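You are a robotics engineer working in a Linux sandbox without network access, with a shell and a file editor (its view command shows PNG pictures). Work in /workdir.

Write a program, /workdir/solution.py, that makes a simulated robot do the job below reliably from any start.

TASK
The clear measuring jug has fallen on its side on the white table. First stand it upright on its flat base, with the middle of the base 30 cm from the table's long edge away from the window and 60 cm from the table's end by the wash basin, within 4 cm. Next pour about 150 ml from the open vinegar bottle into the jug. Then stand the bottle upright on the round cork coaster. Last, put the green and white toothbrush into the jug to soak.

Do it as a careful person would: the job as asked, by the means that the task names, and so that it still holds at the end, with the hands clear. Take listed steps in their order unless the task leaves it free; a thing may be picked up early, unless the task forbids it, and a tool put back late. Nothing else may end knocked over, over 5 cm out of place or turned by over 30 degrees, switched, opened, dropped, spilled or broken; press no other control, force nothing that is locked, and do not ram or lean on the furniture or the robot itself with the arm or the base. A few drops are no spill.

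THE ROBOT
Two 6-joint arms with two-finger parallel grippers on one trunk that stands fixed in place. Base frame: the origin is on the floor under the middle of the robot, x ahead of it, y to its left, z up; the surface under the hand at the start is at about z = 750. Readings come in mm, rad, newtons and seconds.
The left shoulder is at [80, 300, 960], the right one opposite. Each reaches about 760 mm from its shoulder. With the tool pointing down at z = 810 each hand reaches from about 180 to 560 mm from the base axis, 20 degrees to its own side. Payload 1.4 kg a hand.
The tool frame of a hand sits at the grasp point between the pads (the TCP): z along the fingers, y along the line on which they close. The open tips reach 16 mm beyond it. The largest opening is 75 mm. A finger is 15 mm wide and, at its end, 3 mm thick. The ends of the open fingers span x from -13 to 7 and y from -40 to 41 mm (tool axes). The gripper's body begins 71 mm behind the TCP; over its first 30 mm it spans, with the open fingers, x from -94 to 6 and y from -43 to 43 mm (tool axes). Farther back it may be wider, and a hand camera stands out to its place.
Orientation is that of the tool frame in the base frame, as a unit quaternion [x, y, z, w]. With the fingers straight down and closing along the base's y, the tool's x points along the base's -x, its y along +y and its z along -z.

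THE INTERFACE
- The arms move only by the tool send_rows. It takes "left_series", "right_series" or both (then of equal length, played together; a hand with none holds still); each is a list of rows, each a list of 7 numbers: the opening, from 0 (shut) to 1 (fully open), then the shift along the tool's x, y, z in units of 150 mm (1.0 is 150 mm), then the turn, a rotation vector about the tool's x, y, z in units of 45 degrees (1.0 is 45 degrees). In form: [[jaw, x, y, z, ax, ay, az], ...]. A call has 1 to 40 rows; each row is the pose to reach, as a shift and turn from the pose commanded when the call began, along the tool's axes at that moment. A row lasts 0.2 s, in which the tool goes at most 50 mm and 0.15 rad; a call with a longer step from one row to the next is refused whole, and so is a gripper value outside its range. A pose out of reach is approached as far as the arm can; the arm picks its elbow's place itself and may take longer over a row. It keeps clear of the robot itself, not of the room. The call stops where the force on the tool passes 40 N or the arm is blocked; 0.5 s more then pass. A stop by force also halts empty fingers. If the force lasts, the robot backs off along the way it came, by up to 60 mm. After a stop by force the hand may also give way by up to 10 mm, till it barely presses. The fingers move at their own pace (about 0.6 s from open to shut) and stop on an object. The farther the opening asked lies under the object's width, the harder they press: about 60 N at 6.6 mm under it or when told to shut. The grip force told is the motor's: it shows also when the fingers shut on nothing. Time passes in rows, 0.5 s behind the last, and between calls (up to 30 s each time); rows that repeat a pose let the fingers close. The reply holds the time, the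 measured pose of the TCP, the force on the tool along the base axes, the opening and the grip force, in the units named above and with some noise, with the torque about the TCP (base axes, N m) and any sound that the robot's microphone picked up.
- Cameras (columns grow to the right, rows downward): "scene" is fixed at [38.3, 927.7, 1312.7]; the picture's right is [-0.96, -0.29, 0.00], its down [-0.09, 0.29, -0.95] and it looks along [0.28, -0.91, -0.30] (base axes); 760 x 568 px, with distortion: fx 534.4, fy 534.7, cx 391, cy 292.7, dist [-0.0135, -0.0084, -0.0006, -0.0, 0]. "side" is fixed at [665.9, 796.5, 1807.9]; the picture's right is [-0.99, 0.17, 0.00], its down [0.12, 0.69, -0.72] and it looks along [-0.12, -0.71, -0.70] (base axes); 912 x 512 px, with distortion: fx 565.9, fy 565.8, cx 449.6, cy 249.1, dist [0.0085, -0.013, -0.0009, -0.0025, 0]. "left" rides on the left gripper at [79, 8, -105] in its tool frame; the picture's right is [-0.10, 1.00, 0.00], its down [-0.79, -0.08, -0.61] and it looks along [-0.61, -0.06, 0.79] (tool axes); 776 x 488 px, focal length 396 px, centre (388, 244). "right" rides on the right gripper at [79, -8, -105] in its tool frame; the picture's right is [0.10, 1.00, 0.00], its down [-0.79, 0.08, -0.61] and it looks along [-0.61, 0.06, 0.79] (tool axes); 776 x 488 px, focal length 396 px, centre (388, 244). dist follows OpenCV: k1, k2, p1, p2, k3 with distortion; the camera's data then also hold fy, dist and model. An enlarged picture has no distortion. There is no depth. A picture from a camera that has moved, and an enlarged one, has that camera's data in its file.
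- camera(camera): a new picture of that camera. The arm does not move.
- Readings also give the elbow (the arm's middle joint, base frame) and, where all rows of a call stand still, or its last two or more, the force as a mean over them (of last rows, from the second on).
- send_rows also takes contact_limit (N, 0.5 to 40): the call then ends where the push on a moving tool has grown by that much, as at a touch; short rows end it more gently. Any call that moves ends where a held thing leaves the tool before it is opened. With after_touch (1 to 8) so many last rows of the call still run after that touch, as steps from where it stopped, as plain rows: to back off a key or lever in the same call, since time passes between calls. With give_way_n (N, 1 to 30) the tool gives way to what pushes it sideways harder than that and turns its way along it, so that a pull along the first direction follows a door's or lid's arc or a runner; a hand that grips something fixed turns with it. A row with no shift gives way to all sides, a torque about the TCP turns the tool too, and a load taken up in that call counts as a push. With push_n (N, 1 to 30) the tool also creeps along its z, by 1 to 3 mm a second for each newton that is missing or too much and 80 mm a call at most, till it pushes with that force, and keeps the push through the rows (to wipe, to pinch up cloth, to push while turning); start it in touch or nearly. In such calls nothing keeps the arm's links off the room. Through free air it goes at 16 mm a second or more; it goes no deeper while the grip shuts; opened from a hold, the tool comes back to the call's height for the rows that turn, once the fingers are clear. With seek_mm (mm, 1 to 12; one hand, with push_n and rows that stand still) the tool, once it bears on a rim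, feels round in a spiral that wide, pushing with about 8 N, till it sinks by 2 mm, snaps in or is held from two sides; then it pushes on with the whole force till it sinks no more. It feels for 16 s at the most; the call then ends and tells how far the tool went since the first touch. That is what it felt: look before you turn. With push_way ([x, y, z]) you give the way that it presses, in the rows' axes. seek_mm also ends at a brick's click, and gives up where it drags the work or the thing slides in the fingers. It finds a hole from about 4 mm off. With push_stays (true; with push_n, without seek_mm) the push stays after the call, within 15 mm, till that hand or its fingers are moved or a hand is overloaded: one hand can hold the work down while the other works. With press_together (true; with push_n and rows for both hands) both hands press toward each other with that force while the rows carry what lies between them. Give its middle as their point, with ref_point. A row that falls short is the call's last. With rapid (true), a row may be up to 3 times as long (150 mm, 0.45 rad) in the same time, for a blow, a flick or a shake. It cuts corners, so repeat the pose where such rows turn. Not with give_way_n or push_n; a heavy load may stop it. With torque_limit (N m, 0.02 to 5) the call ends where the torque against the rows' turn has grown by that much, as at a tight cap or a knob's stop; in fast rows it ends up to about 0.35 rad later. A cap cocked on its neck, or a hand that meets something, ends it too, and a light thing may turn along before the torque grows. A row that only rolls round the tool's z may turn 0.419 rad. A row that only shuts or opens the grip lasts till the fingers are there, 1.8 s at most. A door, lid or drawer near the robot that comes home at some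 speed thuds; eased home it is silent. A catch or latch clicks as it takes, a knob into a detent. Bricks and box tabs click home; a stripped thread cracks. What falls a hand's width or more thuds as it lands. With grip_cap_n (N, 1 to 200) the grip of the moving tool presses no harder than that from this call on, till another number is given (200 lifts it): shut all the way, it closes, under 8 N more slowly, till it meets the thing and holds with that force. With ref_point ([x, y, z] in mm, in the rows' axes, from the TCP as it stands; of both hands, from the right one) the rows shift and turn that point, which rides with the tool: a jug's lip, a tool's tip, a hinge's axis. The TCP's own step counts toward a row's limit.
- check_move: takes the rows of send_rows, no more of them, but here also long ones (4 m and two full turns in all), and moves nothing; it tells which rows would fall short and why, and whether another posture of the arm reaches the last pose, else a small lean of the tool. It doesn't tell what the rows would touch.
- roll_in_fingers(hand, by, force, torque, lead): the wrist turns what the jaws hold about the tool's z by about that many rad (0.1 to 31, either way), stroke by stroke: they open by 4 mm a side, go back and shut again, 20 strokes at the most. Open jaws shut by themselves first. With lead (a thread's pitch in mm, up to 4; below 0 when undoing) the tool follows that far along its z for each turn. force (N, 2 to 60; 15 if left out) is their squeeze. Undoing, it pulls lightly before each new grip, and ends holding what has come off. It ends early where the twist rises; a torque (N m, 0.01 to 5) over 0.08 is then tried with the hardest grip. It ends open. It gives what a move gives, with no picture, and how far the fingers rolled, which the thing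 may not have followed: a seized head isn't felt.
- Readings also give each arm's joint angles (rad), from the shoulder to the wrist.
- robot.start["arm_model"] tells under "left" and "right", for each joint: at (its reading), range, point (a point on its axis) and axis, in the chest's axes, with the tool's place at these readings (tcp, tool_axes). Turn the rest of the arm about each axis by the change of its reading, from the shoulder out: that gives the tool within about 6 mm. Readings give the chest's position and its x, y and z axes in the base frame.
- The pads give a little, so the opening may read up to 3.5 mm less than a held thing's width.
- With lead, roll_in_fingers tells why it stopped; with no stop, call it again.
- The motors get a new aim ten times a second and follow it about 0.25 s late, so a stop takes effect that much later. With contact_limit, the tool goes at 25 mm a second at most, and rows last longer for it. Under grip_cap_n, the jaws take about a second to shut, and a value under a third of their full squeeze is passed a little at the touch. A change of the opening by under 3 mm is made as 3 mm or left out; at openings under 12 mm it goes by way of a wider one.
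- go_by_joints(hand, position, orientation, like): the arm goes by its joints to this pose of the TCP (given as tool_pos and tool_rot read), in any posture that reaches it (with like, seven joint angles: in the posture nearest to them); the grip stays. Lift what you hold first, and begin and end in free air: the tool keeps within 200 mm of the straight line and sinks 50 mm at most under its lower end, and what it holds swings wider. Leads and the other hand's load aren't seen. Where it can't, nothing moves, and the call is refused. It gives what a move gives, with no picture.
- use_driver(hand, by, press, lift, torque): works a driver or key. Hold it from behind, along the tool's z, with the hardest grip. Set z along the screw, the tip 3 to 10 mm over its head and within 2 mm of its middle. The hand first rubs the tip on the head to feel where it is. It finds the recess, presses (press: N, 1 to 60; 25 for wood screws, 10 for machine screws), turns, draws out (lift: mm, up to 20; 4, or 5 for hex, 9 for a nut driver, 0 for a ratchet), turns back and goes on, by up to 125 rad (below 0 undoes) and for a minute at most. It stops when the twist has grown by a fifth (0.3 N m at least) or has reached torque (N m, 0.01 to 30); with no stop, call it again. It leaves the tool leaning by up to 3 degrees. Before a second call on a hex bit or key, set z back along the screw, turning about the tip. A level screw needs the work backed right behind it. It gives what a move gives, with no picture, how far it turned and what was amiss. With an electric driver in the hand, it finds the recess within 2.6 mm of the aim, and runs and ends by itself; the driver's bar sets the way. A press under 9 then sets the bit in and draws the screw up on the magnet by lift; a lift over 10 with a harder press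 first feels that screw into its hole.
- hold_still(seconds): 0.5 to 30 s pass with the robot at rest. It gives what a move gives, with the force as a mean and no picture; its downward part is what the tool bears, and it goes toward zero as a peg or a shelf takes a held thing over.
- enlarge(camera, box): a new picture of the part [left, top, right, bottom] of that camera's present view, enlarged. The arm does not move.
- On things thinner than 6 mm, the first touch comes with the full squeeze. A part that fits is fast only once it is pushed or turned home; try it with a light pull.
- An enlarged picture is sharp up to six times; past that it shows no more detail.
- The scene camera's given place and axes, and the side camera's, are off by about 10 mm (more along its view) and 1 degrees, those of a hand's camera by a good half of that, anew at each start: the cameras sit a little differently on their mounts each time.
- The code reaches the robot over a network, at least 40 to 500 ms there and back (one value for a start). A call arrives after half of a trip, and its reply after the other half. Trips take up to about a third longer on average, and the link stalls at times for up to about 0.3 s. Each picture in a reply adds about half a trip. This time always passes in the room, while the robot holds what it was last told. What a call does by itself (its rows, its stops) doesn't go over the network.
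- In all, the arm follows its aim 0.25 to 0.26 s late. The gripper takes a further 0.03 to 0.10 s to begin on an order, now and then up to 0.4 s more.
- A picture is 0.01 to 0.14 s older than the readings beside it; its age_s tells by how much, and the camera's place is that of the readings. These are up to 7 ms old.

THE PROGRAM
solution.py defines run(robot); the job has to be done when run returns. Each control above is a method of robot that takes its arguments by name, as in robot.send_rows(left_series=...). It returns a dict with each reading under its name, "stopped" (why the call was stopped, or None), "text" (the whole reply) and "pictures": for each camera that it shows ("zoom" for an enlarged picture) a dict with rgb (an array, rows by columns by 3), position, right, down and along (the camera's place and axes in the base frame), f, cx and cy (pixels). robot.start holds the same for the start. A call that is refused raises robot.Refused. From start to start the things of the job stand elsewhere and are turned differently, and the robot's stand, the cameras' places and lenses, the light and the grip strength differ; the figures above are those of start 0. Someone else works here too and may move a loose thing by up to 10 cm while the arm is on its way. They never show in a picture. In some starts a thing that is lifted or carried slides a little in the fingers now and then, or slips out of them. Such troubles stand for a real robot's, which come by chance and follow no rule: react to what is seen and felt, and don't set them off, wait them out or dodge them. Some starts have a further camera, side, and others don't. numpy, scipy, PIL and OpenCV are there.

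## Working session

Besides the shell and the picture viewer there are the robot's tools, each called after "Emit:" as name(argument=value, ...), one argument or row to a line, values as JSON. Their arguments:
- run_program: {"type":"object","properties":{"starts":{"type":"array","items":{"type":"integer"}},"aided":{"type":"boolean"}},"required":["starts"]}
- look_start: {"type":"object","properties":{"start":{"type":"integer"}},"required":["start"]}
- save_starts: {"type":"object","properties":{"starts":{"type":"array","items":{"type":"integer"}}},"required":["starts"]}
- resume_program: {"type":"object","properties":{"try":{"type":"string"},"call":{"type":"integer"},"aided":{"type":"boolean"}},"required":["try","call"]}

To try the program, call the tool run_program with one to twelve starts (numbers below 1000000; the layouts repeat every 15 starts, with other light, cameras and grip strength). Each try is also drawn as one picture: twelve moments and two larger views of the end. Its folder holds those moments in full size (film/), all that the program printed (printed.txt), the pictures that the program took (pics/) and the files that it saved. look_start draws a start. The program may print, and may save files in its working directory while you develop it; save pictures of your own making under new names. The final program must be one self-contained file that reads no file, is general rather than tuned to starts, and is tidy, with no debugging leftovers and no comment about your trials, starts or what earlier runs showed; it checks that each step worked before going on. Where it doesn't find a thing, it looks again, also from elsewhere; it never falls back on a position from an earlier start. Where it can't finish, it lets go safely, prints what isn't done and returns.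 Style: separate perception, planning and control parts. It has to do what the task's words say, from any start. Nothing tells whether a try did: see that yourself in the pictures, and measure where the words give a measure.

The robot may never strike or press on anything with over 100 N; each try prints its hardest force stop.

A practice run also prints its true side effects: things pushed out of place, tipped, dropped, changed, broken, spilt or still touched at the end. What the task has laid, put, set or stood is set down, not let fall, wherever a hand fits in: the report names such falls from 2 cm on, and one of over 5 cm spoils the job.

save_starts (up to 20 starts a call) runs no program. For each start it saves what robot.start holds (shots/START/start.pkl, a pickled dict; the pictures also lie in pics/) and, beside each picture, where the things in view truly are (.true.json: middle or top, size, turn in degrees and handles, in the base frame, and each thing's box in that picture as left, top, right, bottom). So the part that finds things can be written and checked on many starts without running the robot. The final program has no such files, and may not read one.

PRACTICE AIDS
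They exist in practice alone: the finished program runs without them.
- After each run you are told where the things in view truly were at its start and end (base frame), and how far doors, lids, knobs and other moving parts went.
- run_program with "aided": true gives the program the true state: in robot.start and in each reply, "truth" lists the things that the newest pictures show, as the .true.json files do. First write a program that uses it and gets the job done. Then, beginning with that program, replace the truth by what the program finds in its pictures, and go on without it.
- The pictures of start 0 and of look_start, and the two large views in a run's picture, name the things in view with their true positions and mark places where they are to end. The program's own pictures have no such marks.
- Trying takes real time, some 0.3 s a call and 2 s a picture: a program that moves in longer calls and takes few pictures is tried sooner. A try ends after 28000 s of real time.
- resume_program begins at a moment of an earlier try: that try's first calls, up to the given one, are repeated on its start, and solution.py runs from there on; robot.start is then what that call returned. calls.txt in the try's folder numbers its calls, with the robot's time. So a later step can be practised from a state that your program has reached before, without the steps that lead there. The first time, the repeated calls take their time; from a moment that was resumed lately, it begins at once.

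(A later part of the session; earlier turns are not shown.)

```bash
cd /workdir; python3 - <<'E'
import json,pickle,glob,os
import numpy as np
for s in range(20):
    d=pickle.load(open(f'shots/{s}/start.pkl','rb'))
    T={}
    for f in glob.glob(f'shots/{s}/pics/*.true.json'):
        for t in json.load(open(f))['things']: T[t['name']]=t
    print('==',s,list(d['pictures']), 'L',d['left_tool_pos'],'R',d['right_tool_pos'], 'scene',d['pictures']['scene']['position'],d['pictures']['scene']['along'],d['pictures']['scene']['f'])
    for n,t in T.items():
        if n in('blue cold water paddle','red hot water paddle','drip tray grille'): continue
        print('   ',n,t.get('centre',t.get('top')),t.get('size'),t.get('yaw'),t.get('tilt'),t.get('handles',''))
E
```

```text
== 0 ['scene', 'right', 'left', 'side'] L [397.5, 298.7, 885.3] R [305.5, -298.2, 884.1] scene [  38.3  927.7 1312.7] [ 0.2772 -0.913  -0.2994] 534.4
    measuring jug [423.0, -133.0, 798.0] [173.0, 120.0, 145.0] -81.0 86 [[428.0, -206.0, 763.0]]
    white table [720.0, -90.0, 750.0] [600.0, 520.0] -90.0 None 
    vinegar bottle [300.0, 162.0, 866.0] [66.0, 66.0, 233.0] -118.0 0 
    coaster [383.0, 290.0, 753.0] [100.0, 100.0, 6.0] -91.0 0 
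    old toothbrush [299.0, -124.0, 758.0] [190.0, 15.0, 17.0] 55.0 0 [[277.0, -155.0, 754.0]]
    spray bottle [435.0, -370.0, 885.0] [111.0, 58.0, 270.0] -20.0 0 
    lid [250.0, 270.0, 759.0] [32.0, 32.0, 18.0] -90.0 0 
    dry dropping [611.0, 328.0, 752.0] [12.0, 4.0, 3.0] -35.0 0 
    drip tray [782.0, 402.0, 768.0] [227.0, 74.0, 23.0] -92.0 0 
    bar of soap [649.0, -70.0, 765.0] [87.0, 57.0, 30.0] -90.0 11 
== 1 ['scene', 'right', 'left', 'side'] L [397.2, 299.0, 885.1] R [397.5, -301.2, 884.4] scene [ -47.7  883.4 1254.4] [ 0.4212 -0.8708 -0.2536] 544.7
    measuring jug [466.0, -180.0, 803.0] [173.0, 120.0, 145.0] -88.0 81 [[461.0, -251.0, 766.0]]
    white table [770.0, -140.0, 750.0] [600.0, 520.0] -90.0 None 
    vinegar bottle [405.0, 126.0, 866.0] [66.0, 66.0, 233.0] 117.0 0 
    coaster [455.0, 314.0, 753.0] [100.0, 100.0, 6.0] -161.0 0 
    old toothbrush [394.0, -237.0, 758.0] [190.0, 15.0, 17.0] -99.0 11 [[401.0, -200.0, 754.0]]
    lid [414.0, 220.0, 759.0] [32.0, 32.0, 18.0] -90.0 0 
    spray bottle trigger [565.0, -408.0, 975.0] None None None [[559.0, -405.0, 970.0]]
    spray bottle [600.0, -420.0, 885.0] [111.0, 58.0, 270.0] -20.0 0 
    dry dropping [661.0, 278.0, 752.0] [12.0, 4.0, 3.0] -35.0 0 
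    bar of soap [699.0, -120.0, 765.0] [87.0, 57.0, 30.0] -90.0 11 
== 2 ['scene', 'right', 'left', 'side'] L [398.8, 302.7, 885.3] R [307.1, -297.8, 884.5] scene [ 331.4 1123.3 1554.4] [ 0.0896 -0.8613 -0.5002] 514.5
    measuring jug [423.0, -133.0, 798.0] [173.0, 120.0, 145.0] -81.0 86 [[428.0, -206.0, 763.0]]
    white table [720.0, -90.0, 750.0] [600.0, 520.0] -90.0 None 
    vinegar bottle [527.0, 193.0, 866.0] [66.0, 66.0, 233.0] 83.0 0 
    coaster [482.0, 493.0, 753.0] [100.0, 100.0, 6.0] -82.0 0 
    old toothbrush [288.0, -209.0, 758.0] [190.0, 15.0, 17.0] -63.0 0 [[271.0, -175.0, 754.0]]
    lid [330.0, 323.0, 759.0] [32.0, 32.0, 18.0] -90.0 0 
    spray bottle trigger [480.0, -305.0, 975.0] None None None [[474.0, -302.0, 970.0]]
    spray bottle [515.0, -317.0, 885.0] [111.0, 58.0, 270.0] -20.0 0 
    dry dropping [611.0, 328.0, 752.0] [12.0, 4.0, 3.0] -35.0 0 
    drip tray [782.0, 402.0, 768.0] [227.0, 74.0, 23.0] -92.0 0 
    bar of soap [649.0, -70.0, 765.0] [87.0, 57.0, 30.0] -90.0 11 
== 3 ['scene', 'right', 'left', 'side'] L [397.9, 299.1, 885.2] R [387.9, -221.8, 884.4] scene [ 153.3   91.1 2125.1] [ 0.2595 -0.1143 -0.959 ] 744.2
    measuring jug [375.0, -128.0, 798.0] [173.0, 120.0, 145.0] -82.0 86 [[379.0, -200.0, 763.0]]
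    white table [670.0, -90.0, 750.0] [600.0, 520.0] -90.0 None 
    vinegar bottle [310.0, 162.0, 866.0] [66.0, 66.0, 233.0] 109.0 0 
    coaster [460.0, 278.0, 753.0] [100.0, 100.0, 6.0] 171.0 0 
    old toothbrush [382.0, -175.0, 758.0] [190.0, 15.0, 17.0] 6.0 0 [[344.0, -179.0, 754.0]]
    spray bottle [465.0, -321.0, 885.0] [111.0, 58.0, 270.0] -20.0 0 
    lid [280.0, 319.0, 759.0] [32.0, 32.0, 18.0] -90.0 0 
    dry dropping [727.0, 470.0, 1135.0] [16.0, 3.0, 3.0] -39.0 15 
    bar of soap [599.0, -70.0, 765.0] [87.0, 57.0, 30.0] -90.0 11 
    drip tray [732.0, 402.0, 768.0] [227.0, 74.0, 23.0] -92.0 0 
== 4 ['scene', 'right', 'left', 'side'] L [306.0, 299.9, 884.1] R [399.6, -298.3, 876.7] scene [  35.6   -2.5 1484.3] [ 0.5837 -0.0183 -0.8118] 381.8
    measuring jug [423.0, -83.0, 798.0] [173.0, 120.0, 145.0] -81.0 86 [[428.0, -156.0, 763.0]]
    white table [720.0, -40.0, 750.0] [600.0, 520.0] -90.0 None 
    vinegar bottle [446.0, 303.0, 866.0] [66.0, 66.0, 233.0] -60.0 0 
    coaster [535.0, 468.0, 753.0] [100.0, 100.0, 6.0] -92.0 0 
    old toothbrush [269.0, -183.0, 758.0] [190.0, 15.0, 17.0] 80.0 0 [[262.0, -220.0, 754.0]]
    spray bottle [515.0, -246.0, 885.0] [111.0, 58.0, 270.0] -20.0 0 
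    spray bottle trigger [480.0, -234.0, 975.0] None None None [[474.0, -231.0, 970.0]]
    lid [330.0, 394.0, 759.0] [32.0, 32.0, 18.0] -90.0 0 
    dispenser plug [670.0, -575.0, 930.0] [36.0, 40.0, 43.0] 180.0 90 
    bar of soap [649.0, -20.0, 765.0] [87.0, 57.0, 30.0] -90.0 11 
== 5 ['scene', 'right', 'left', 'side'] L [397.6, 301.0, 885.3] R [399.7, -301.4, 884.6] scene [  34.4  863.3 1262.3] [ 0.3358 -0.901  -0.2746] 511.1
    measuring jug [473.0, -183.0, 798.0] [173.0, 120.0, 145.0] -81.0 86 [[478.0, -256.0, 763.0]]
    white table [770.0, -140.0, 750.0] [600.0, 520.0] -90.0 None 
    vinegar bottle [382.0, 142.0, 866.0] [66.0, 66.0, 233.0] 14.0 0 
    coaster [441.0, 279.0, 753.0] [100.0, 100.0, 6.0] 55.0 0 
    old toothbrush [364.0, -400.0, 758.0] [190.0, 15.0, 17.0] 114.0 0 [[379.0, -435.0, 754.0]]
    spray bottle trigger [450.0, -408.0, 975.0] None None None [[444.0, -405.0, 970.0]]
    spray bottle [485.0, -420.0, 885.0] [111.0, 58.0, 270.0] -20.0 0 
    lid [299.0, 220.0, 759.0] [32.0, 32.0, 18.0] -90.0 0 
    dry dropping [661.0, 278.0, 752.0] [12.0, 4.0, 3.0] -35.0 0 
    bar of soap [699.0, -120.0, 765.0] [87.0, 57.0, 30.0] -90.0 11 
== 6 ['scene', 'right', 'left', 'side'] L [497.2, 303.0, 886.1] R [388.3, -218.6, 885.6] scene [ 309.7 -165.  2172.8] [ 0.1586  0.0234 -0.9871] 548.1
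    measuring jug [371.0, -126.0, 803.0] [173.0, 120.0, 145.0] -90.0 82 [[364.0, -200.0, 772.0]]
    white table [670.0, -90.0, 750.0] [600.0, 520.0] -90.0 None 
    vinegar bottle [376.0, 342.0, 866.0] [66.0, 66.0, 233.0] 152.0 0 
    coaster [494.0, 325.0, 753.0] [100.0, 100.0, 6.0] 168.0 0 
    old toothbrush [317.0, -120.0, 758.0] [190.0, 15.0, 17.0] 142.0 6 [[347.0, -143.0, 754.0]]
    spray bottle trigger [430.0, -309.0, 975.0] None None None [[424.0, -306.0, 970.0]]
    spray bottle [465.0, -321.0, 885.0] [111.0, 58.0, 270.0] -20.0 0 
    dry dropping [600.0, -24.0, 751.0] [8.0, 4.0, 3.0] -110.0 0 
    lid [280.0, 319.0, 759.0] [32.0, 32.0, 18.0] -90.0 0 
    bar of soap [599.0, -70.0, 765.0] [87.0, 57.0, 30.0] -90.0 11 
    drip tray [732.0, 402.0, 768.0] [227.0, 74.0, 23.0] -92.0 0 
== 7 ['scene', 'right', 'left', 'side'] L [397.7, 299.1, 887.0] R [396.6, -297.2, 885.7] scene [-371.7 -653.6 1326.9] [ 0.8182  0.5094 -0.2667] 602.5
    measuring jug [473.0, -283.0, 798.0] [173.0, 120.0, 145.0] -81.0 86 [[478.0, -356.0, 763.0]]
    white table [770.0, -240.0, 750.0] [600.0, 520.0] -90.0 None 
    vinegar bottle [345.0, 30.0, 866.0] [66.0, 66.0, 233.0] -10.0 0 
    coaster [471.0, 245.0, 753.0] [100.0, 100.0, 6.0] 5.0 0 
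    old toothbrush [299.0, -281.0, 758.0] [190.0, 15.0, 17.0] 60.0 0 [[280.0, -314.0, 754.0]]
    spray bottle trigger [457.0, -508.0, 975.0] None None None [[451.0, -505.0, 970.0]]
    lid [306.0, 120.0, 759.0] [32.0, 32.0, 18.0] -90.0 0 
    spray bottle [492.0, -520.0, 885.0] [111.0, 58.0, 270.0] -20.0 0 
    dry dropping [661.0, 178.0, 752.0] [12.0, 4.0, 3.0] -35.0 0 
    bar of soap [699.0, -220.0, 765.0] [87.0, 57.0, 30.0] -90.0 11 
== 8 ['scene', 'right', 'left', 'side'] L [397.6, 300.6, 889.2] R [401.4, -298.4, 888.2] scene [  35.9   -3.4 1484.7] [ 0.5869 -0.0249 -0.8092] 346.3
    measuring jug [411.0, -191.0, 801.0] [173.0, 120.0, 145.0] -98.0 86 [[392.0, -268.0, 786.0]]
    white table [720.0, -190.0, 750.0] [600.0, 520.0] -90.0 None 
    vinegar bottle [337.0, 113.0, 866.0] [66.0, 66.0, 233.0] -39.0 0 
    coaster [455.0, 444.0, 753.0] [100.0, 100.0, 6.0] 118.0 0 
    old toothbrush [397.0, -234.0, 758.0] [190.0, 15.0, 17.0] -11.0 11 [[360.0, -226.0, 754.0]]
    spray bottle trigger [480.0, -368.0, 975.0] None None None [[474.0, -366.0, 970.0]]
    spray bottle [515.0, -380.0, 885.0] [111.0, 58.0, 270.0] -20.0 0 
    lid [330.0, 260.0, 759.0] [32.0, 32.0, 18.0] -90.0 0 
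    dry dropping [611.0, 228.0, 752.0] [12.0, 4.0, 3.0] -35.0 0 
    bar of soap [649.0, -170.0, 765.0] [87.0, 57.0, 30.0] -90.0 11 
    drip tray [782.0, 302.0, 768.0] [227.0, 74.0, 23.0] -92.0 0 
== 9 ['scene', 'right', 'left', 'side'] L [306.5, 298.4, 886.7] R [388.8, -217.8, 885.7] scene [ 889.9 1134.3 1548.6] [-0.4389 -0.7867 -0.4342] 640.0
    measuring jug [473.0, -83.0, 798.0] [173.0, 120.0, 145.0] -81.0 86 [[478.0, -156.0, 763.0]]
    white table [770.0, -40.0, 750.0] [600.0, 520.0] -90.0 None 
    vinegar bottle [464.0, 246.0, 866.0] [66.0, 66.0, 233.0] 79.0 0 
    coaster [350.0, 503.0, 753.0] [100.0, 100.0, 6.0] -110.0 0 
    old toothbrush [310.0, -90.0, 758.0] [190.0, 15.0, 17.0] 97.0 0 [[315.0, -128.0, 754.0]]
    lid [292.0, 320.0, 759.0] [32.0, 32.0, 18.0] -90.0 0 
    spray bottle trigger [443.0, -308.0, 975.0] None None None [[437.0, -305.0, 970.0]]
    spray bottle [478.0, -320.0, 885.0] [111.0, 58.0, 270.0] -20.0 0 
    bar of soap [699.0, -20.0, 765.0] [87.0, 57.0, 30.0] -90.0 11 
== 10 ['scene', 'right', 'left', 'side'] L [498.8, 302.7, 889.7] R [389.4, -221.4, 885.8] scene [-723.2  816.7 1650.4] [ 0.7541 -0.4862 -0.4415] 693.2
    measuring jug [423.0, -83.0, 798.0] [173.0, 120.0, 145.0] -81.0 86 [[428.0, -156.0, 763.0]]
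    white table [720.0, -40.0, 750.0] [600.0, 520.0] -90.0 None 
    vinegar bottle [384.0, 249.0, 866.0] [66.0, 66.0, 233.0] -108.0 0 
    coaster [254.0, 475.0, 753.0] [100.0, 100.0, 6.0] 111.0 0 
    old toothbrush [266.0, -56.0, 758.0] [190.0, 15.0, 17.0] 43.0 0 [[238.0, -82.0, 754.0]]
    spray bottle [410.0, -320.0, 885.0] [111.0, 58.0, 270.0] -20.0 0 
    spray bottle trigger [375.0, -308.0, 975.0] None None None [[369.0, -305.0, 970.0]]
    lid [225.0, 320.0, 759.0] [32.0, 32.0, 18.0] -90.0 0 
    drip tray [782.0, 452.0, 768.0] [227.0, 74.0, 23.0] -92.0 0 
    dry dropping [650.0, 26.0, 751.0] [8.0, 4.0, 3.0] -110.0 0 
    bar of soap [649.0, -20.0, 765.0] [87.0, 57.0, 30.0] -90.0 11 
    grey and yellow cloth [873.0, 173.0, 761.0] None None None 
    water dispenser [890.0, 447.0, 942.0] [282.0, 291.0, 385.0] -92.0 0 
== 11 ['scene', 'right', 'left', 'side'] L [397.9, 298.6, 885.1] R [395.5, -299.4, 884.1] scene [ 225.3 1105.  1308.9] [ 0.2388 -0.9255 -0.2939] 547.5
    measuring jug [473.0, -83.0, 798.0] [173.0, 120.0, 145.0] -81.0 86 [[478.0, -156.0, 763.0]]
    white table [770.0, -40.0, 750.0] [600.0, 520.0] -90.0 None 
    vinegar bottle [609.0, 269.0, 866.0] [66.0, 66.0, 233.0] 9.0 0 
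    coaster [554.0, 427.0, 753.0] [100.0, 100.0, 6.0] 107.0 0 
    old toothbrush [428.0, -261.0, 758.0] [190.0, 15.0, 17.0] -98.0 0 [[433.0, -223.0, 754.0]]
    lid [461.0, 320.0, 759.0] [32.0, 32.0, 18.0] -90.0 0 
    spray bottle trigger [611.0, -308.0, 975.0] None None None [[605.0, -305.0, 970.0]]
    spray bottle [646.0, -320.0, 885.0] [111.0, 58.0, 270.0] -20.0 0 
    dispenser plug [720.0, -575.0, 930.0] [36.0, 40.0, 43.0] 180.0 90 
    bar of soap [699.0, -20.0, 765.0] [87.0, 57.0, 30.0] -90.0 11 
== 12 ['scene', 'right', 'left', 'side'] L [398.0, 300.4, 883.5] R [394.1, -300.8, 884.1] scene [-331.9 1027.9 1514.7] [ 0.5432 -0.7663 -0.3432] 756.0
    measuring jug [423.0, -183.0, 798.0] [173.0, 120.0, 145.0] -81.0 86 [[428.0, -256.0, 763.0]]
    white table [720.0, -140.0, 750.0] [600.0, 520.0] -90.0 None 
    vinegar bottle [547.0, 166.0, 866.0] [66.0, 66.0, 233.0] -8.0 0 
    coaster [541.0, 314.0, 753.0] [100.0, 100.0, 6.0] 1.0 0 
    old toothbrush [263.0, -388.0, 758.0] [190.0, 15.0, 17.0] 79.0 0 [[256.0, -425.0, 754.0]]
    lid [364.0, 220.0, 759.0] [32.0, 32.0, 18.0] -90.0 0 
    spray bottle trigger [514.0, -408.0, 975.0] None None None [[508.0, -405.0, 970.0]]
    spray bottle [549.0, -420.0, 885.0] [111.0, 58.0, 270.0] -20.0 0 
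    dry dropping [611.0, 278.0, 752.0] [12.0, 4.0, 3.0] -35.0 0 
    bar of soap [649.0, -120.0, 765.0] [87.0, 57.0, 30.0] -90.0 11 
    drip tray [782.0, 352.0, 768.0] [227.0, 74.0, 23.0] -92.0 0 
== 13 ['scene', 'right', 'left', 'side'] L [394.2, 302.7, 887.2] R [399.5, -301.0, 884.8] scene [  78.3  903.5 1494.7] [ 0.2925 -0.8331 -0.4694] 500.4
    measuring jug [471.0, -181.0, 798.0] [173.0, 120.0, 145.0] -89.0 86 [[465.0, -253.0, 763.0]]
    white table [770.0, -140.0, 750.0] [600.0, 520.0] -90.0 None 
    vinegar bottle [345.0, 112.0, 866.0] [66.0, 66.0, 233.0] -177.0 0 
    coaster [389.0, 331.0, 753.0] [100.0, 100.0, 6.0] 74.0 0 
    old toothbrush [417.0, -303.0, 758.0] [190.0, 15.0, 17.0] -28.0 0 [[383.0, -285.0, 754.0]]
    lid [342.0, 220.0, 759.0] [32.0, 32.0, 18.0] -90.0 0 
    spray bottle trigger [492.0, -408.0, 975.0] None None None [[486.0, -405.0, 970.0]]
    spray bottle [527.0, -420.0, 885.0] [111.0, 58.0, 270.0] -20.0 0 
    dry dropping [661.0, 278.0, 752.0] [12.0, 4.0, 3.0] -35.0 0 
    bar of soap [699.0, -120.0, 765.0] [87.0, 57.0, 30.0] -90.0 11 
== 14 ['scene', 'right', 'left', 'side'] L [397.9, 302.3, 887.0] R [398.1, -300.0, 886.1] scene [  32.    11.7 1481.2] [ 0.5464  0.0819 -0.8335] 367.5
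    measuring jug [423.0, -133.0, 798.0] [173.0, 120.0, 145.0] -81.0 86 [[428.0, -206.0, 763.0]]
    white table [720.0, -90.0, 750.0] [600.0, 520.0] -90.0 None 
    vinegar bottle [467.0, 200.0, 866.0] [66.0, 66.0, 233.0] -47.0 0 
    coaster [432.0, 462.0, 753.0] [100.0, 100.0, 6.0] 87.0 0 
    old toothbrush [304.0, 5.0, 758.0] [190.0, 15.0, 17.0] -125.0 0 [[325.0, 36.0, 754.0]]
    spray bottle [515.0, -235.0, 885.0] [111.0, 58.0, 270.0] -20.0 0 
    spray bottle trigger [480.0, -223.0, 975.0] None None None [[474.0, -220.0, 970.0]]
    lid [330.0, 404.0, 759.0] [32.0, 32.0, 18.0] -90.0 0 
    dry dropping [611.0, 328.0, 752.0] [12.0, 4.0, 3.0] -35.0 0 
    bar of soap [649.0, -70.0, 765.0] [87.0, 57.0, 30.0] -90.0 11 
    drip tray [782.0, 402.0, 768.0] [227.0, 74.0, 23.0] -92.0 0 
    dispenser plug [670.0, -625.0, 930.0] [36.0, 40.0, 43.0] 180.0 90 
== 15 ['scene', 'right', 'left', 'side'] L [397.5, 298.8, 885.5] R [305.6, -298.2, 884.1] scene [  29.8   12.8 1479.1] [ 0.5219  0.088  -0.8485] 343.1
    measuring jug [423.0, -133.0, 798.0] [173.0, 120.0, 145.0] -81.0 86 [[428.0, -206.0, 763.0]]
    white table [720.0, -90.0, 750.0] [600.0, 520.0] -90.0 None 
    vinegar bottle [300.0, 162.0, 866.0] [66.0, 66.0, 233.0] -118.0 0 
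    coaster [383.0, 290.0, 753.0] [100.0, 100.0, 6.0] -91.0 0 
    old toothbrush [299.0, -124.0, 758.0] [190.0, 15.0, 17.0] 55.0 0 [[277.0, -155.0, 754.0]]
    spray bottle trigger [400.0, -358.0, 975.0] None None None [[394.0, -355.0, 970.0]]
    spray bottle [435.0, -370.0, 885.0] [111.0, 58.0, 270.0] -20.0 0 
    lid [250.0, 270.0, 759.0] [32.0, 32.0, 18.0] -90.0 0 
    dry dropping [611.0, 328.0, 752.0] [12.0, 4.0, 3.0] -35.0 0 
    drip tray [782.0, 402.0, 768.0] [227.0, 74.0, 23.0] -92.0 0 
    bar of soap [649.0, -70.0, 765.0] [87.0, 57.0, 30.0] -90.0 11 
== 16 ['scene', 'right', 'left', 'side'] L [397.1, 299.0, 884.7] R [397.5, -301.1, 884.3] scene [ 295.  1041.7 1244.6] [ 0.1621 -0.9579 -0.2368] 560.2
    measuring jug [466.0, -180.0, 803.0] [173.0, 120.0, 145.0] -88.0 81 [[461.0, -251.0, 766.0]]
    white table [770.0, -140.0, 750.0] [600.0, 520.0] -90.0 None 
    vinegar bottle [405.0, 126.0, 866.0] [66.0, 66.0, 233.0] 117.0 0 
    coaster [455.0, 314.0, 753.0] [100.0, 100.0, 6.0] -161.0 0 
    old toothbrush [394.0, -237.0, 758.0] [190.0, 15.0, 17.0] -99.0 11 [[401.0, -200.0, 754.0]]
    lid [414.0, 220.0, 759.0] [32.0, 32.0, 18.0] -90.0 0 
    spray bottle trigger [565.0, -408.0, 975.0] None None None [[559.0, -405.0, 970.0]]
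    spray bottle [600.0, -420.0, 885.0] [111.0, 58.0, 270.0] -20.0 0 
    dry dropping [661.0, 278.0, 752.0] [12.0, 4.0, 3.0] -35.0 0 
    bar of soap [699.0, -120.0, 765.0] [87.0, 57.0, 30.0] -90.0 11 
== 17 ['scene', 'right', 'left', 'side'] L [398.8, 301.4, 885.3] R [307.0, -301.6, 884.4] scene [-572.2  970.8 1591.8] [ 0.6873 -0.6163 -0.3845] 758.1
    measuring jug [423.0, -133.0, 798.0] [173.0, 120.0, 145.0] -81.0 86 [[428.0, -206.0, 763.0]]
    white table [720.0, -90.0, 750.0] [600.0, 520.0] -90.0 None 
    vinegar bottle [527.0, 193.0, 866.0] [66.0, 66.0, 233.0] 83.0 0 
    coaster [482.0, 493.0, 753.0] [100.0, 100.0, 6.0] -82.0 0 
    old toothbrush [288.0, -209.0, 758.0] [190.0, 15.0, 17.0] -63.0 0 [[271.0, -175.0, 754.0]]
    lid [330.0, 323.0, 759.0] [32.0, 32.0, 18.0] -90.0 0 
    spray bottle trigger [480.0, -305.0, 975.0] None None None [[474.0, -302.0, 970.0]]
    spray bottle [515.0, -317.0, 885.0] [111.0, 58.0, 270.0] -20.0 0 
    dry dropping [611.0, 328.0, 752.0] [12.0, 4.0, 3.0] -35.0 0 
    drip tray [782.0, 402.0, 768.0] [227.0, 74.0, 23.0] -92.0 0 
    bar of soap [649.0, -70.0, 765.0] [87.0, 57.0, 30.0] -90.0 11 
== 18 ['scene', 'right', 'left', 'side'] L [397.5, 301.7, 886.6] R [388.5, -221.2, 885.7] scene [-378.1 1027.1 1564.6] [ 0.5147 -0.7703 -0.3765] 759.0
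    measuring jug [375.0, -128.0, 798.0] [173.0, 120.0, 145.0] -82.0 86 [[379.0, -200.0, 763.0]]
    white table [670.0, -90.0, 750.0] [600.0, 520.0] -90.0 None 
    vinegar bottle [310.0, 162.0, 866.0] [66.0, 66.0, 233.0] 109.0 0 
    coaster [460.0, 278.0, 753.0] [100.0, 100.0, 6.0] 171.0 0 
    old toothbrush [382.0, -175.0, 758.0] [190.0, 15.0, 17.0] 6.0 0 [[344.0, -179.0, 754.0]]
    spray bottle trigger [430.0, -309.0, 975.0] None None None [[424.0, -306.0, 970.0]]
    spray bottle [465.0, -321.0, 885.0] [111.0, 58.0, 270.0] -20.0 0 
    lid [280.0, 319.0, 759.0] [32.0, 32.0, 18.0] -90.0 0 
    dry dropping [600.0, -24.0, 751.0] [8.0, 4.0, 3.0] -110.0 0 
    bar of soap [599.0, -70.0, 765.0] [87.0, 57.0, 30.0] -90.0 11 
    drip tray [732.0, 402.0, 768.0] [227.0, 74.0, 23.0] -92.0 0 
== 19 ['scene', 'right', 'left', 'side'] L [306.3, 302.5, 884.5] R [398.7, -301.4, 875.3] scene [  37.1   12.3 1487.1] [ 0.6041  0.09   -0.7918] 420.9
    measuring jug [423.0, -83.0, 798.0] [173.0, 120.0, 145.0] -81.0 86 [[428.0, -156.0, 763.0]]
    white table [720.0, -40.0, 750.0] [600.0, 520.0] -90.0 None 
    vinegar bottle [446.0, 303.0, 866.0] [66.0, 66.0, 233.0] -60.0 0 
    coaster [535.0, 468.0, 753.0] [100.0, 100.0, 6.0] -92.0 0 
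    old toothbrush [269.0, -183.0, 758.0] [190.0, 15.0, 17.0] 80.0 0 [[262.0, -220.0, 754.0]]
    spray bottle [515.0, -245.0, 885.0] [111.0, 58.0, 270.0] -22.0 0 
    spray bottle trigger [481.0, -232.0, 975.0] None None None [[475.0, -229.0, 970.0]]
    lid [330.0, 394.0, 759.0] [32.0, 32.0, 18.0] -90.0 0 
    dry dropping [611.0, 378.0, 752.0] [12.0, 4.0, 3.0] -35.0 0 
    dispenser plug [670.0, -575.0, 930.0] [36.0, 40.0, 43.0] 180.0 90 
    bar of soap [649.0, -20.0, 765.0] [87.0, 57.0, 30.0] -90.0 11 
```

```bash
cd /workdir; mkdir -p view; python3 - <<'E'
import cv2,pickle,numpy as np
for cam in ['scene','side']:
  for k,rng in enumerate([range(0,6),range(6,12),range(12,18)]):
    ims=[]
    for s in rng:
        d=pickle.load(open(f'shots/{s}/start.pkl','rb'))
        if cam in d['pictures']: im=d['pictures'][cam]['rgb'][:,:,::-1].copy()
        else: im=np.zeros((512,912,3),np.uint8)
        cv2.putText(im,str(s),(10,30),0,1,(0,255,0),2); ims.append(im)
    if cam=='scene': m=np.vstack([np.hstack(ims[:3]),np.hstack(ims[3:])])
    else: m=np.vstack([np.hstack(ims[i:i+2]) for i in (0,2,4)])
    cv2.imwrite(f'view/{cam}{k}.png',m)
E
```

```text
(no output)
```

View /workdir/view/scene0.png

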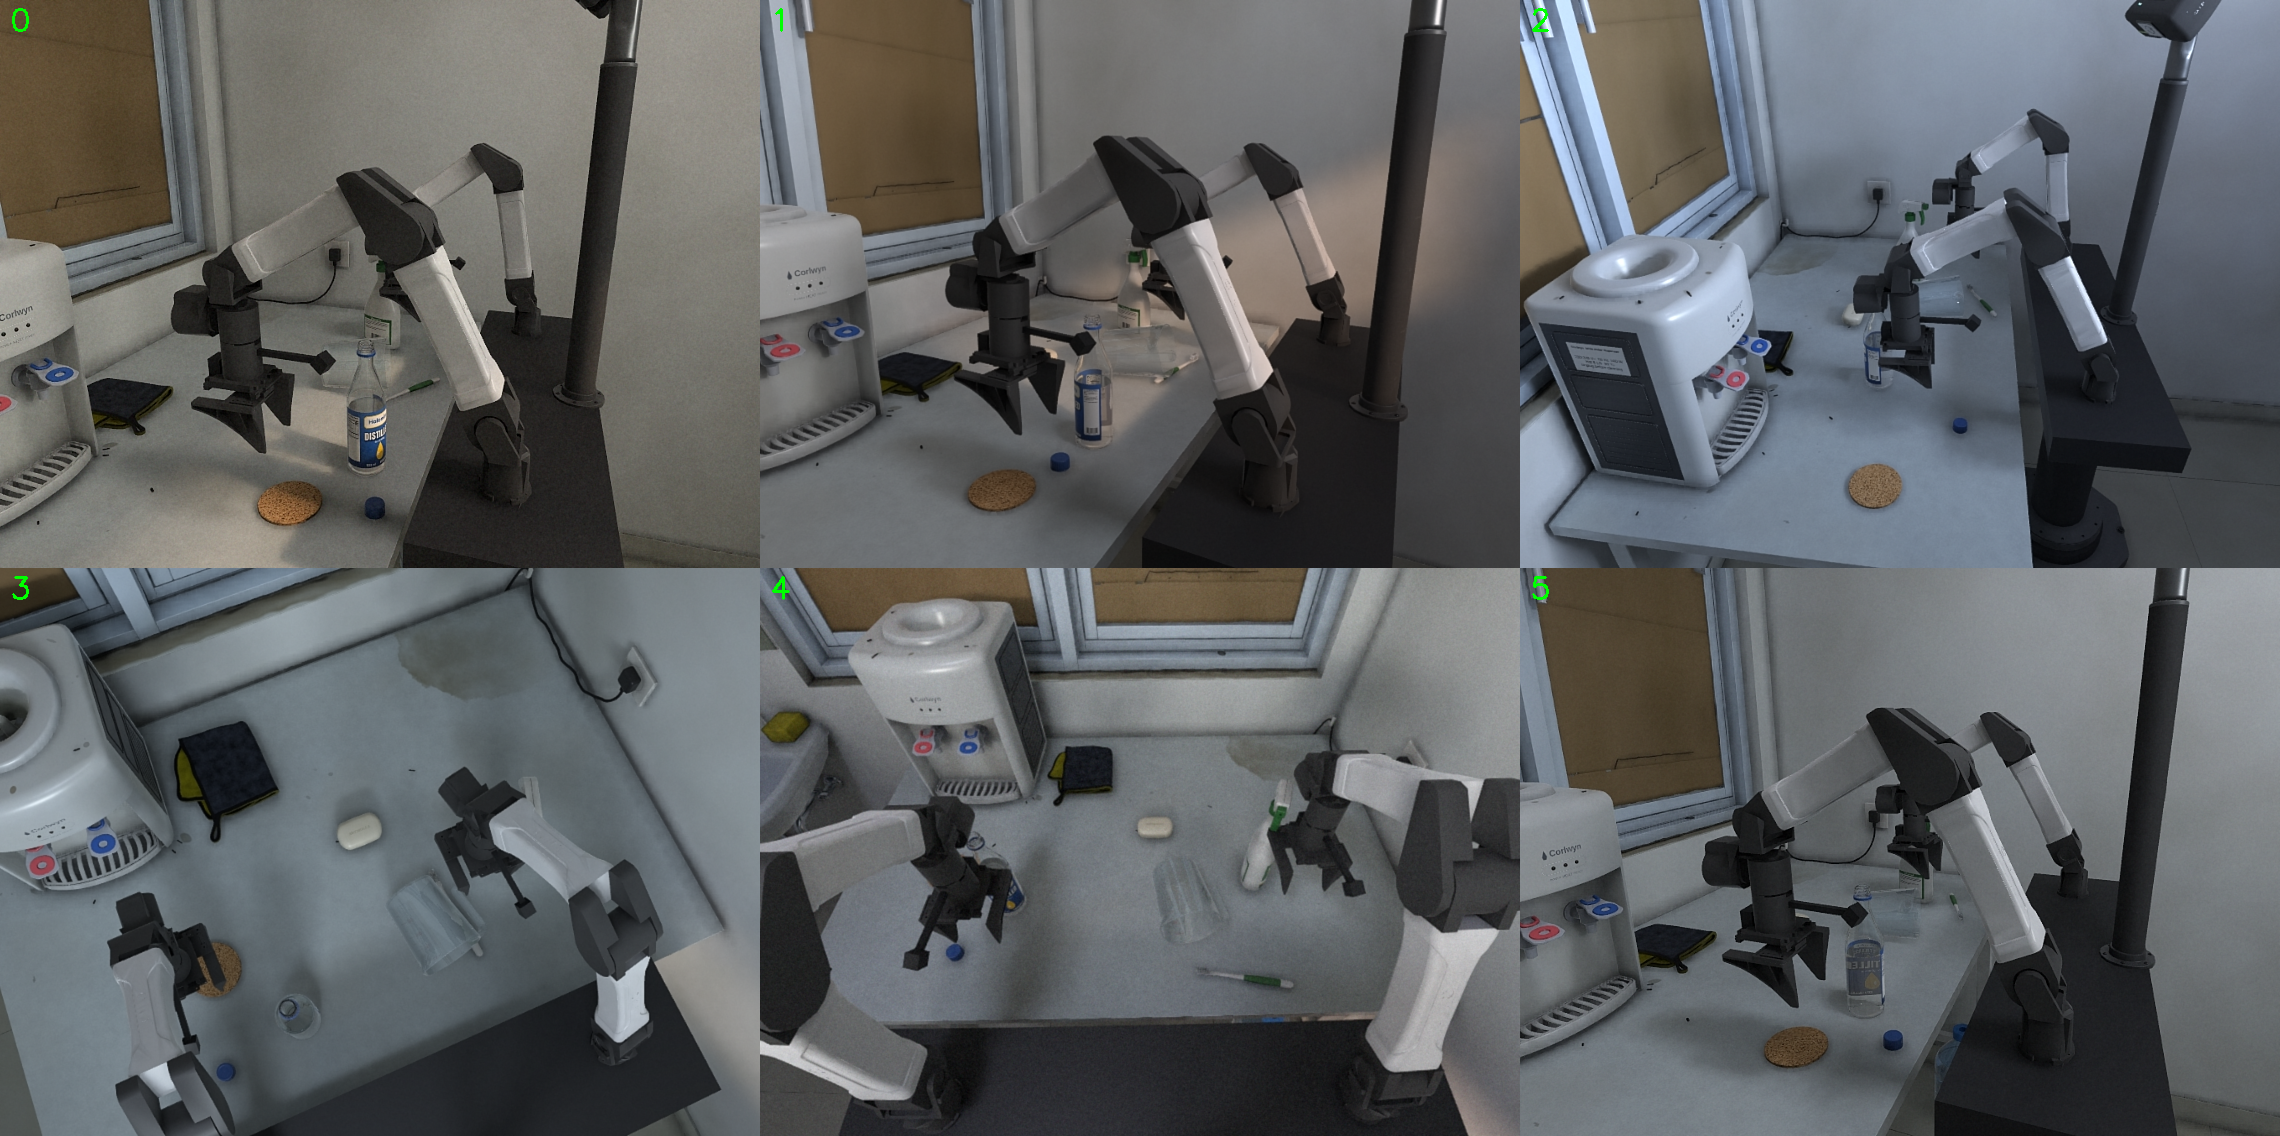

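View /workdir/view/scene1.png

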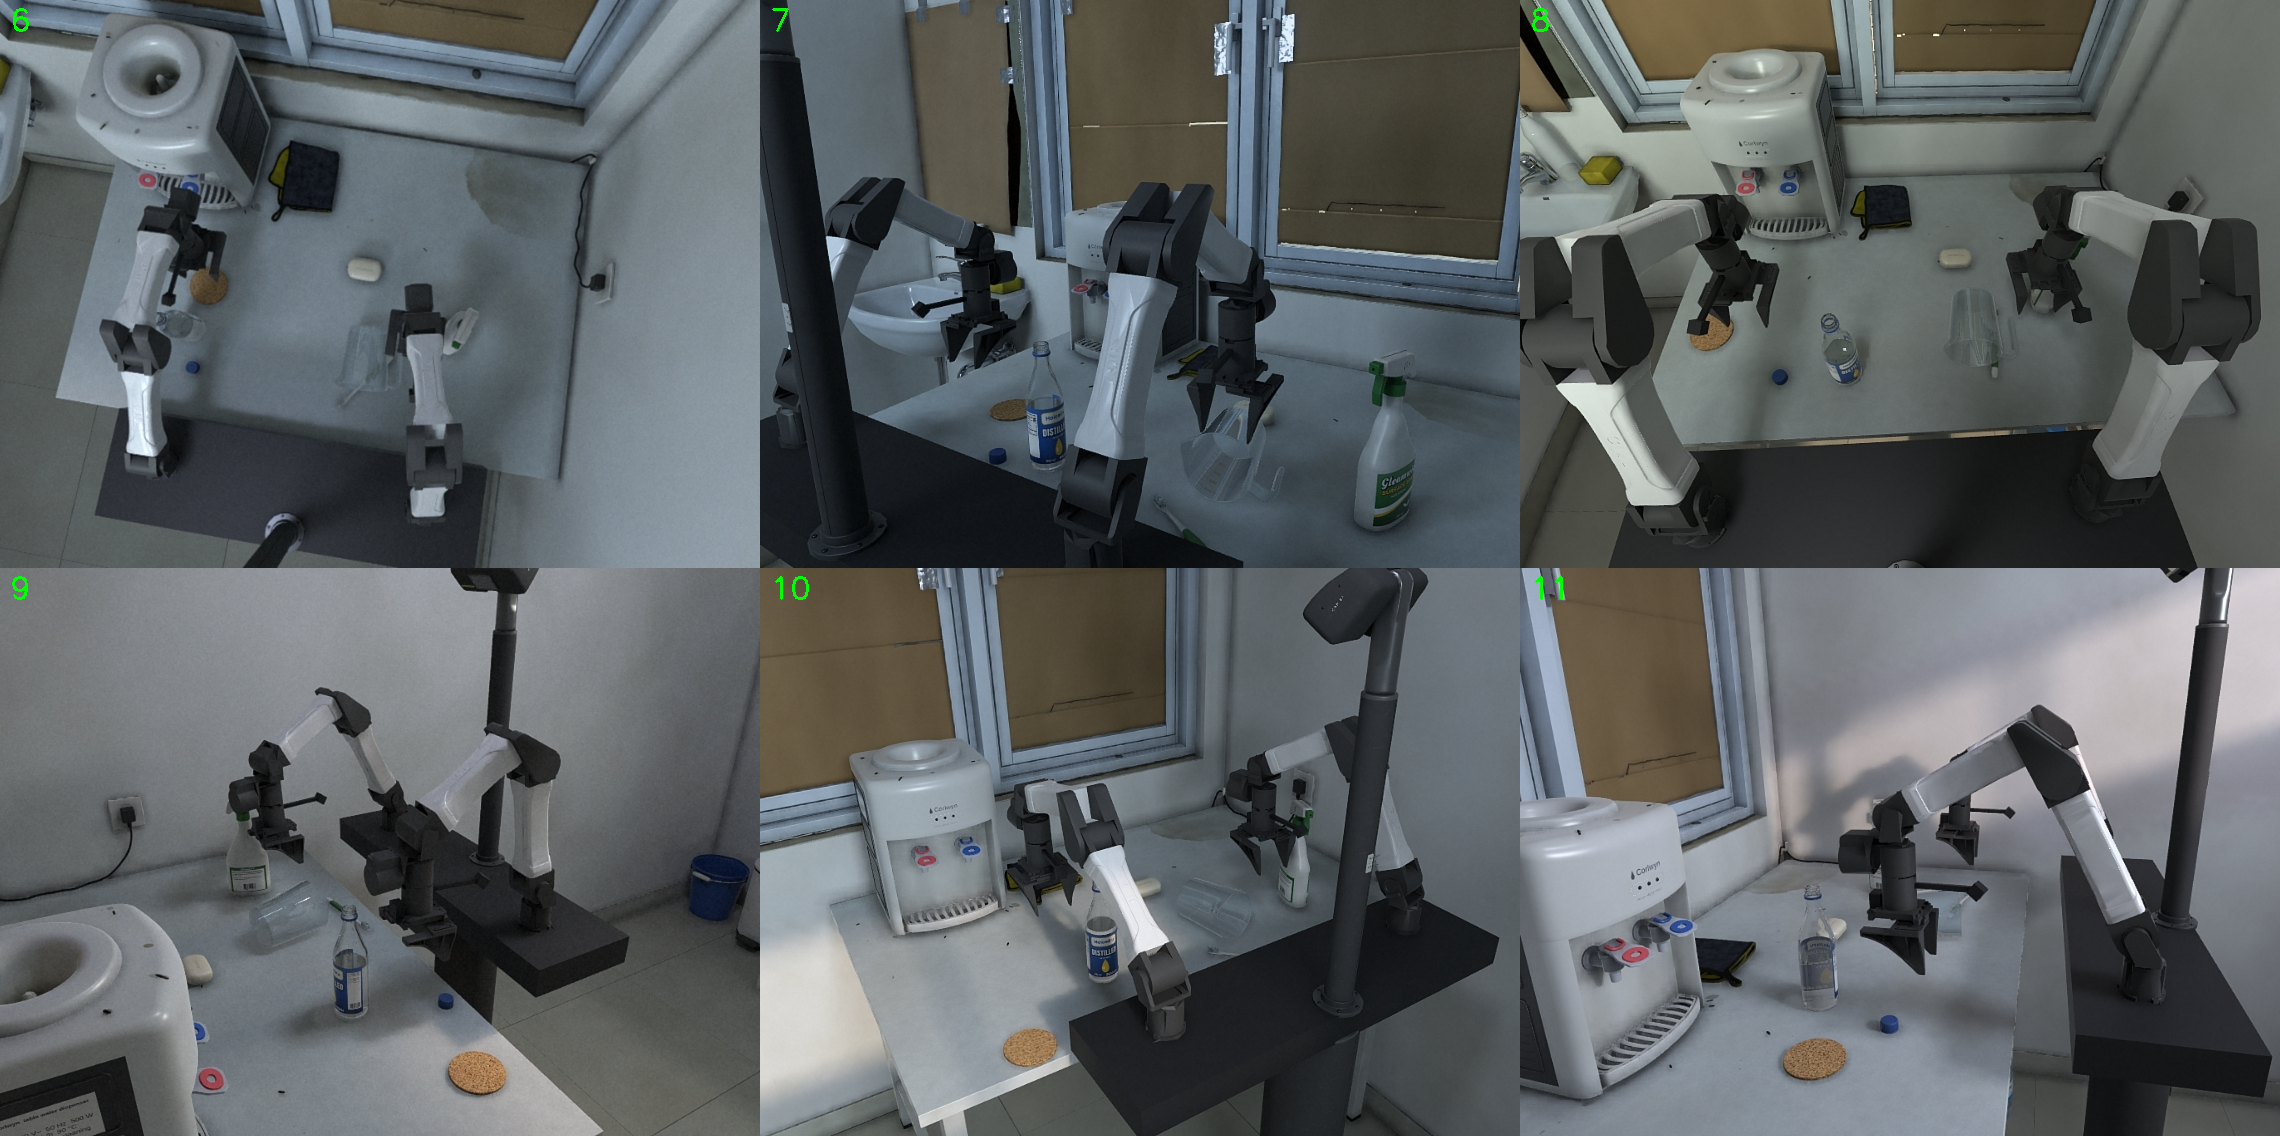

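View /workdir/view/side0.png

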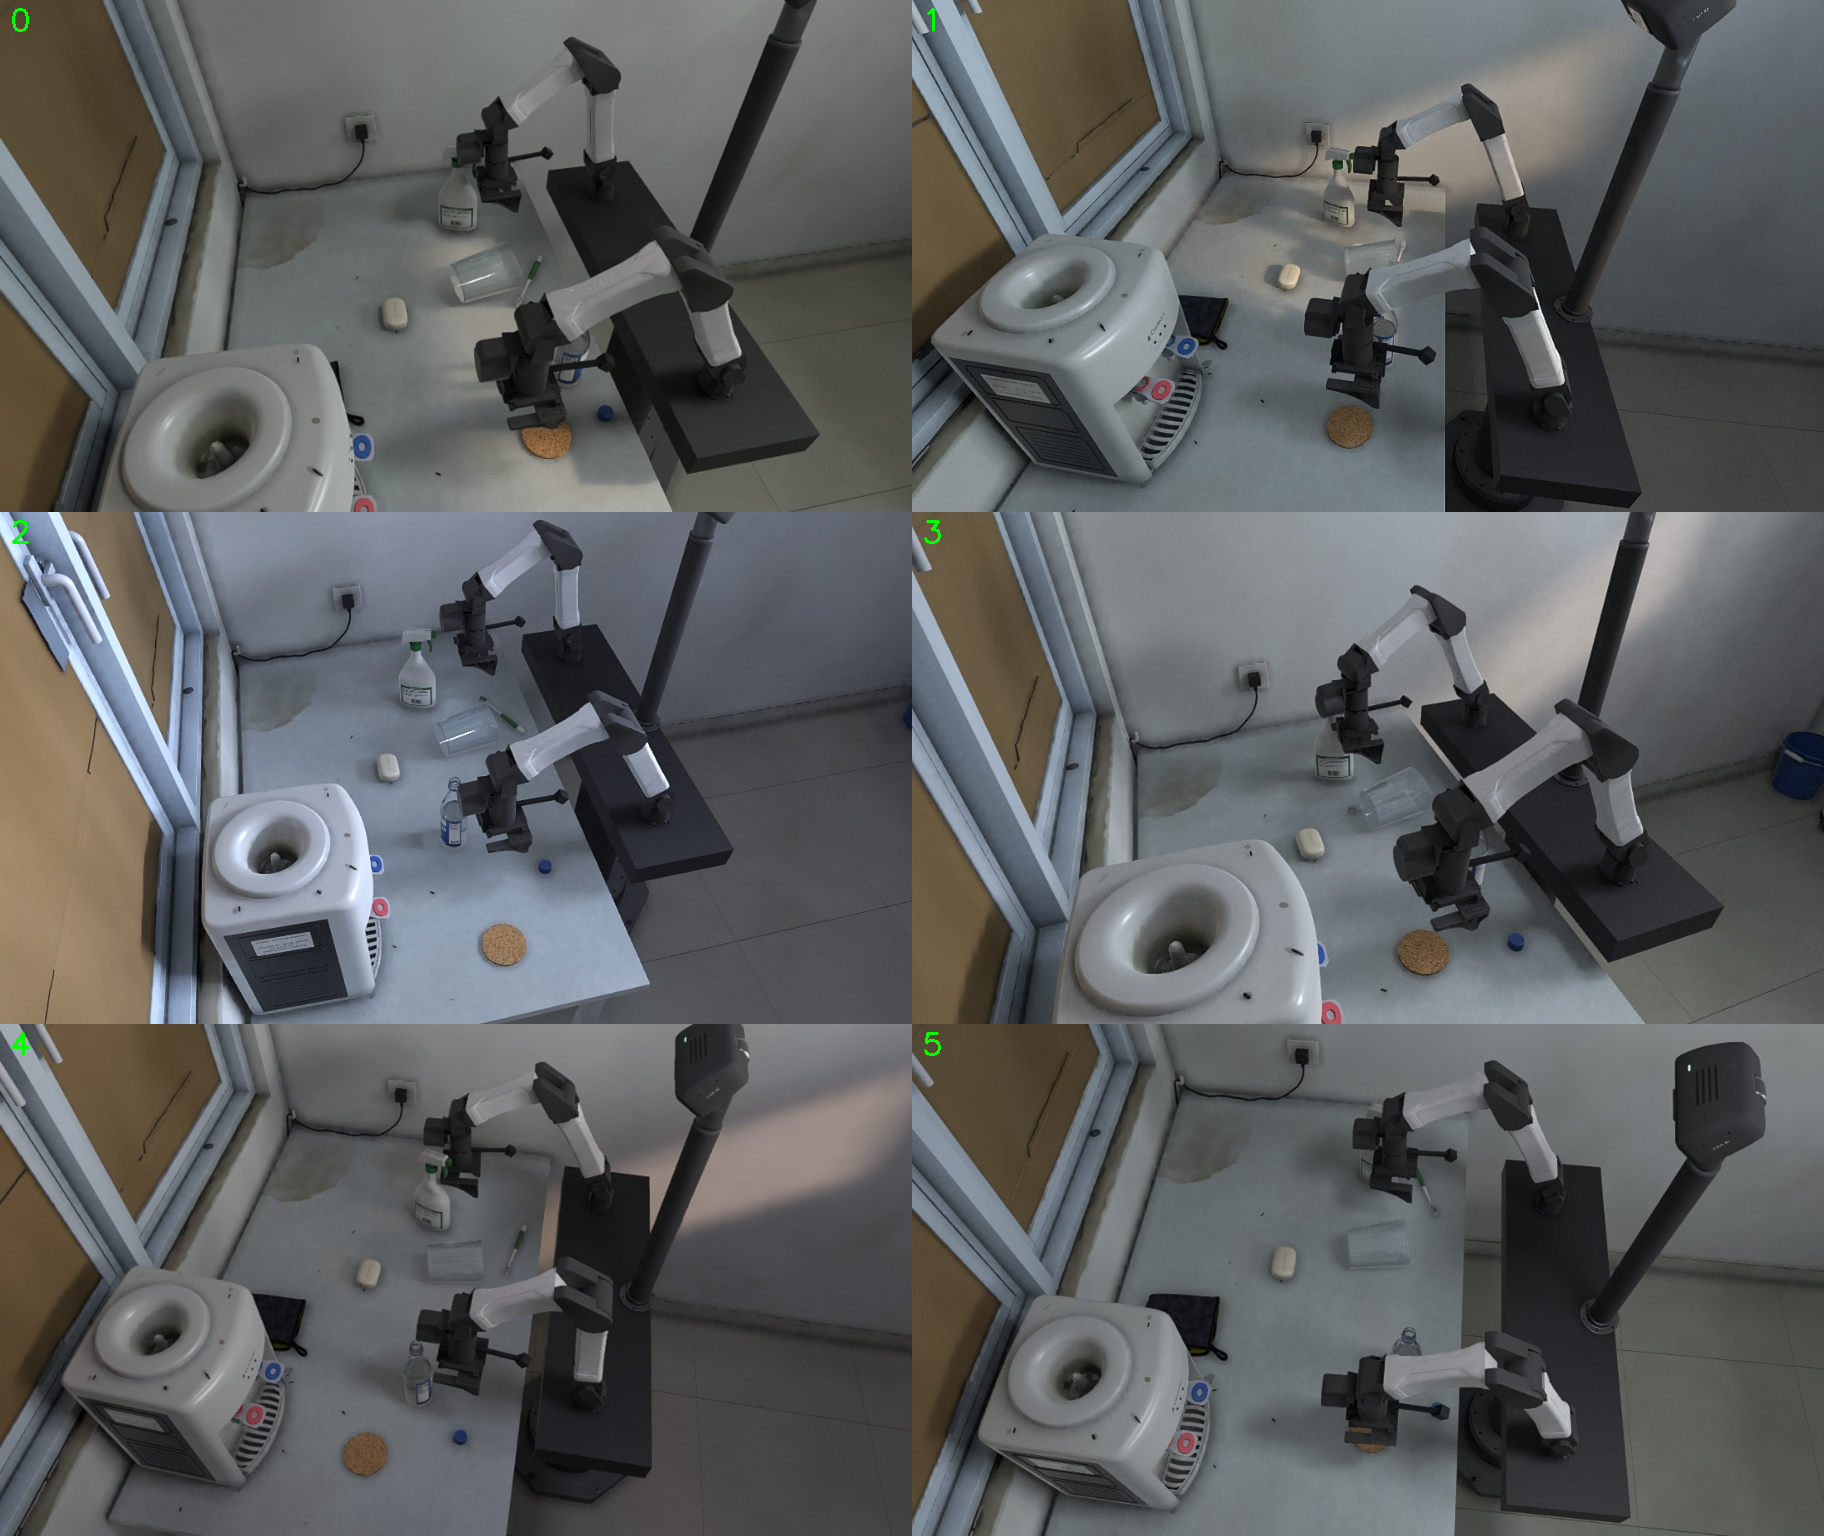

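```bash
cd /workdir; cat > solution.py <<'E'
import numpy as np, pickle
def run(robot):
    s=robot.start
    print(s.keys()); print(s['truth'])
    def proj(p,X):
        d=np.array(X,float)-p['position']; z=d@p['along']
        return np.array([p['cx']+p['f']*(d@p['right'])/z,p['cy']+p['f']*(d@p['down'])/z]), p['f']/z
    T={t['name']:t for t in (s['truth']['things'] if isinstance(s['truth'],dict) else s['truth'])}
    for cam in ('scene','side'):
        p=s['pictures'][cam]
        for c,r in ((T['measuring jug']['centre'],130),(T['vinegar bottle']['centre'],140),(np.array(s['left_tool_pos'])+[30,0,110],190)):
            uv,k=proj(p,c); h=r*k
            box=[int(uv[0]-h),int(uv[1]-h),int(uv[0]+h),int(uv[1]+h)]
            try:
                o=robot.enlarge(camera=cam,box=box)
                z=o['pictures']['zoom']; print(cam,box,{k:(v if k!='rgb' else v.shape) for k,v in z.items()})
            except robot.Refused as e: print('ref',e)
    print(o['text'])
    o=robot.send_rows(left_series=[[1,0,0,-0.2*i,0,0,0] for i in range(1,7)],right_series=[[1,0,0,-0.2*i,0,0,0] for i in range(1,7)])
    print(o['text']); print(o.keys(), o['pictures'].keys())
    o=robot.hold_still(seconds=1); print(o['text'])
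    o=robot.check_move(left_series=[[1,-3,0,0,0,0,0]]); print(o)
E
```

```text
(no output)
```

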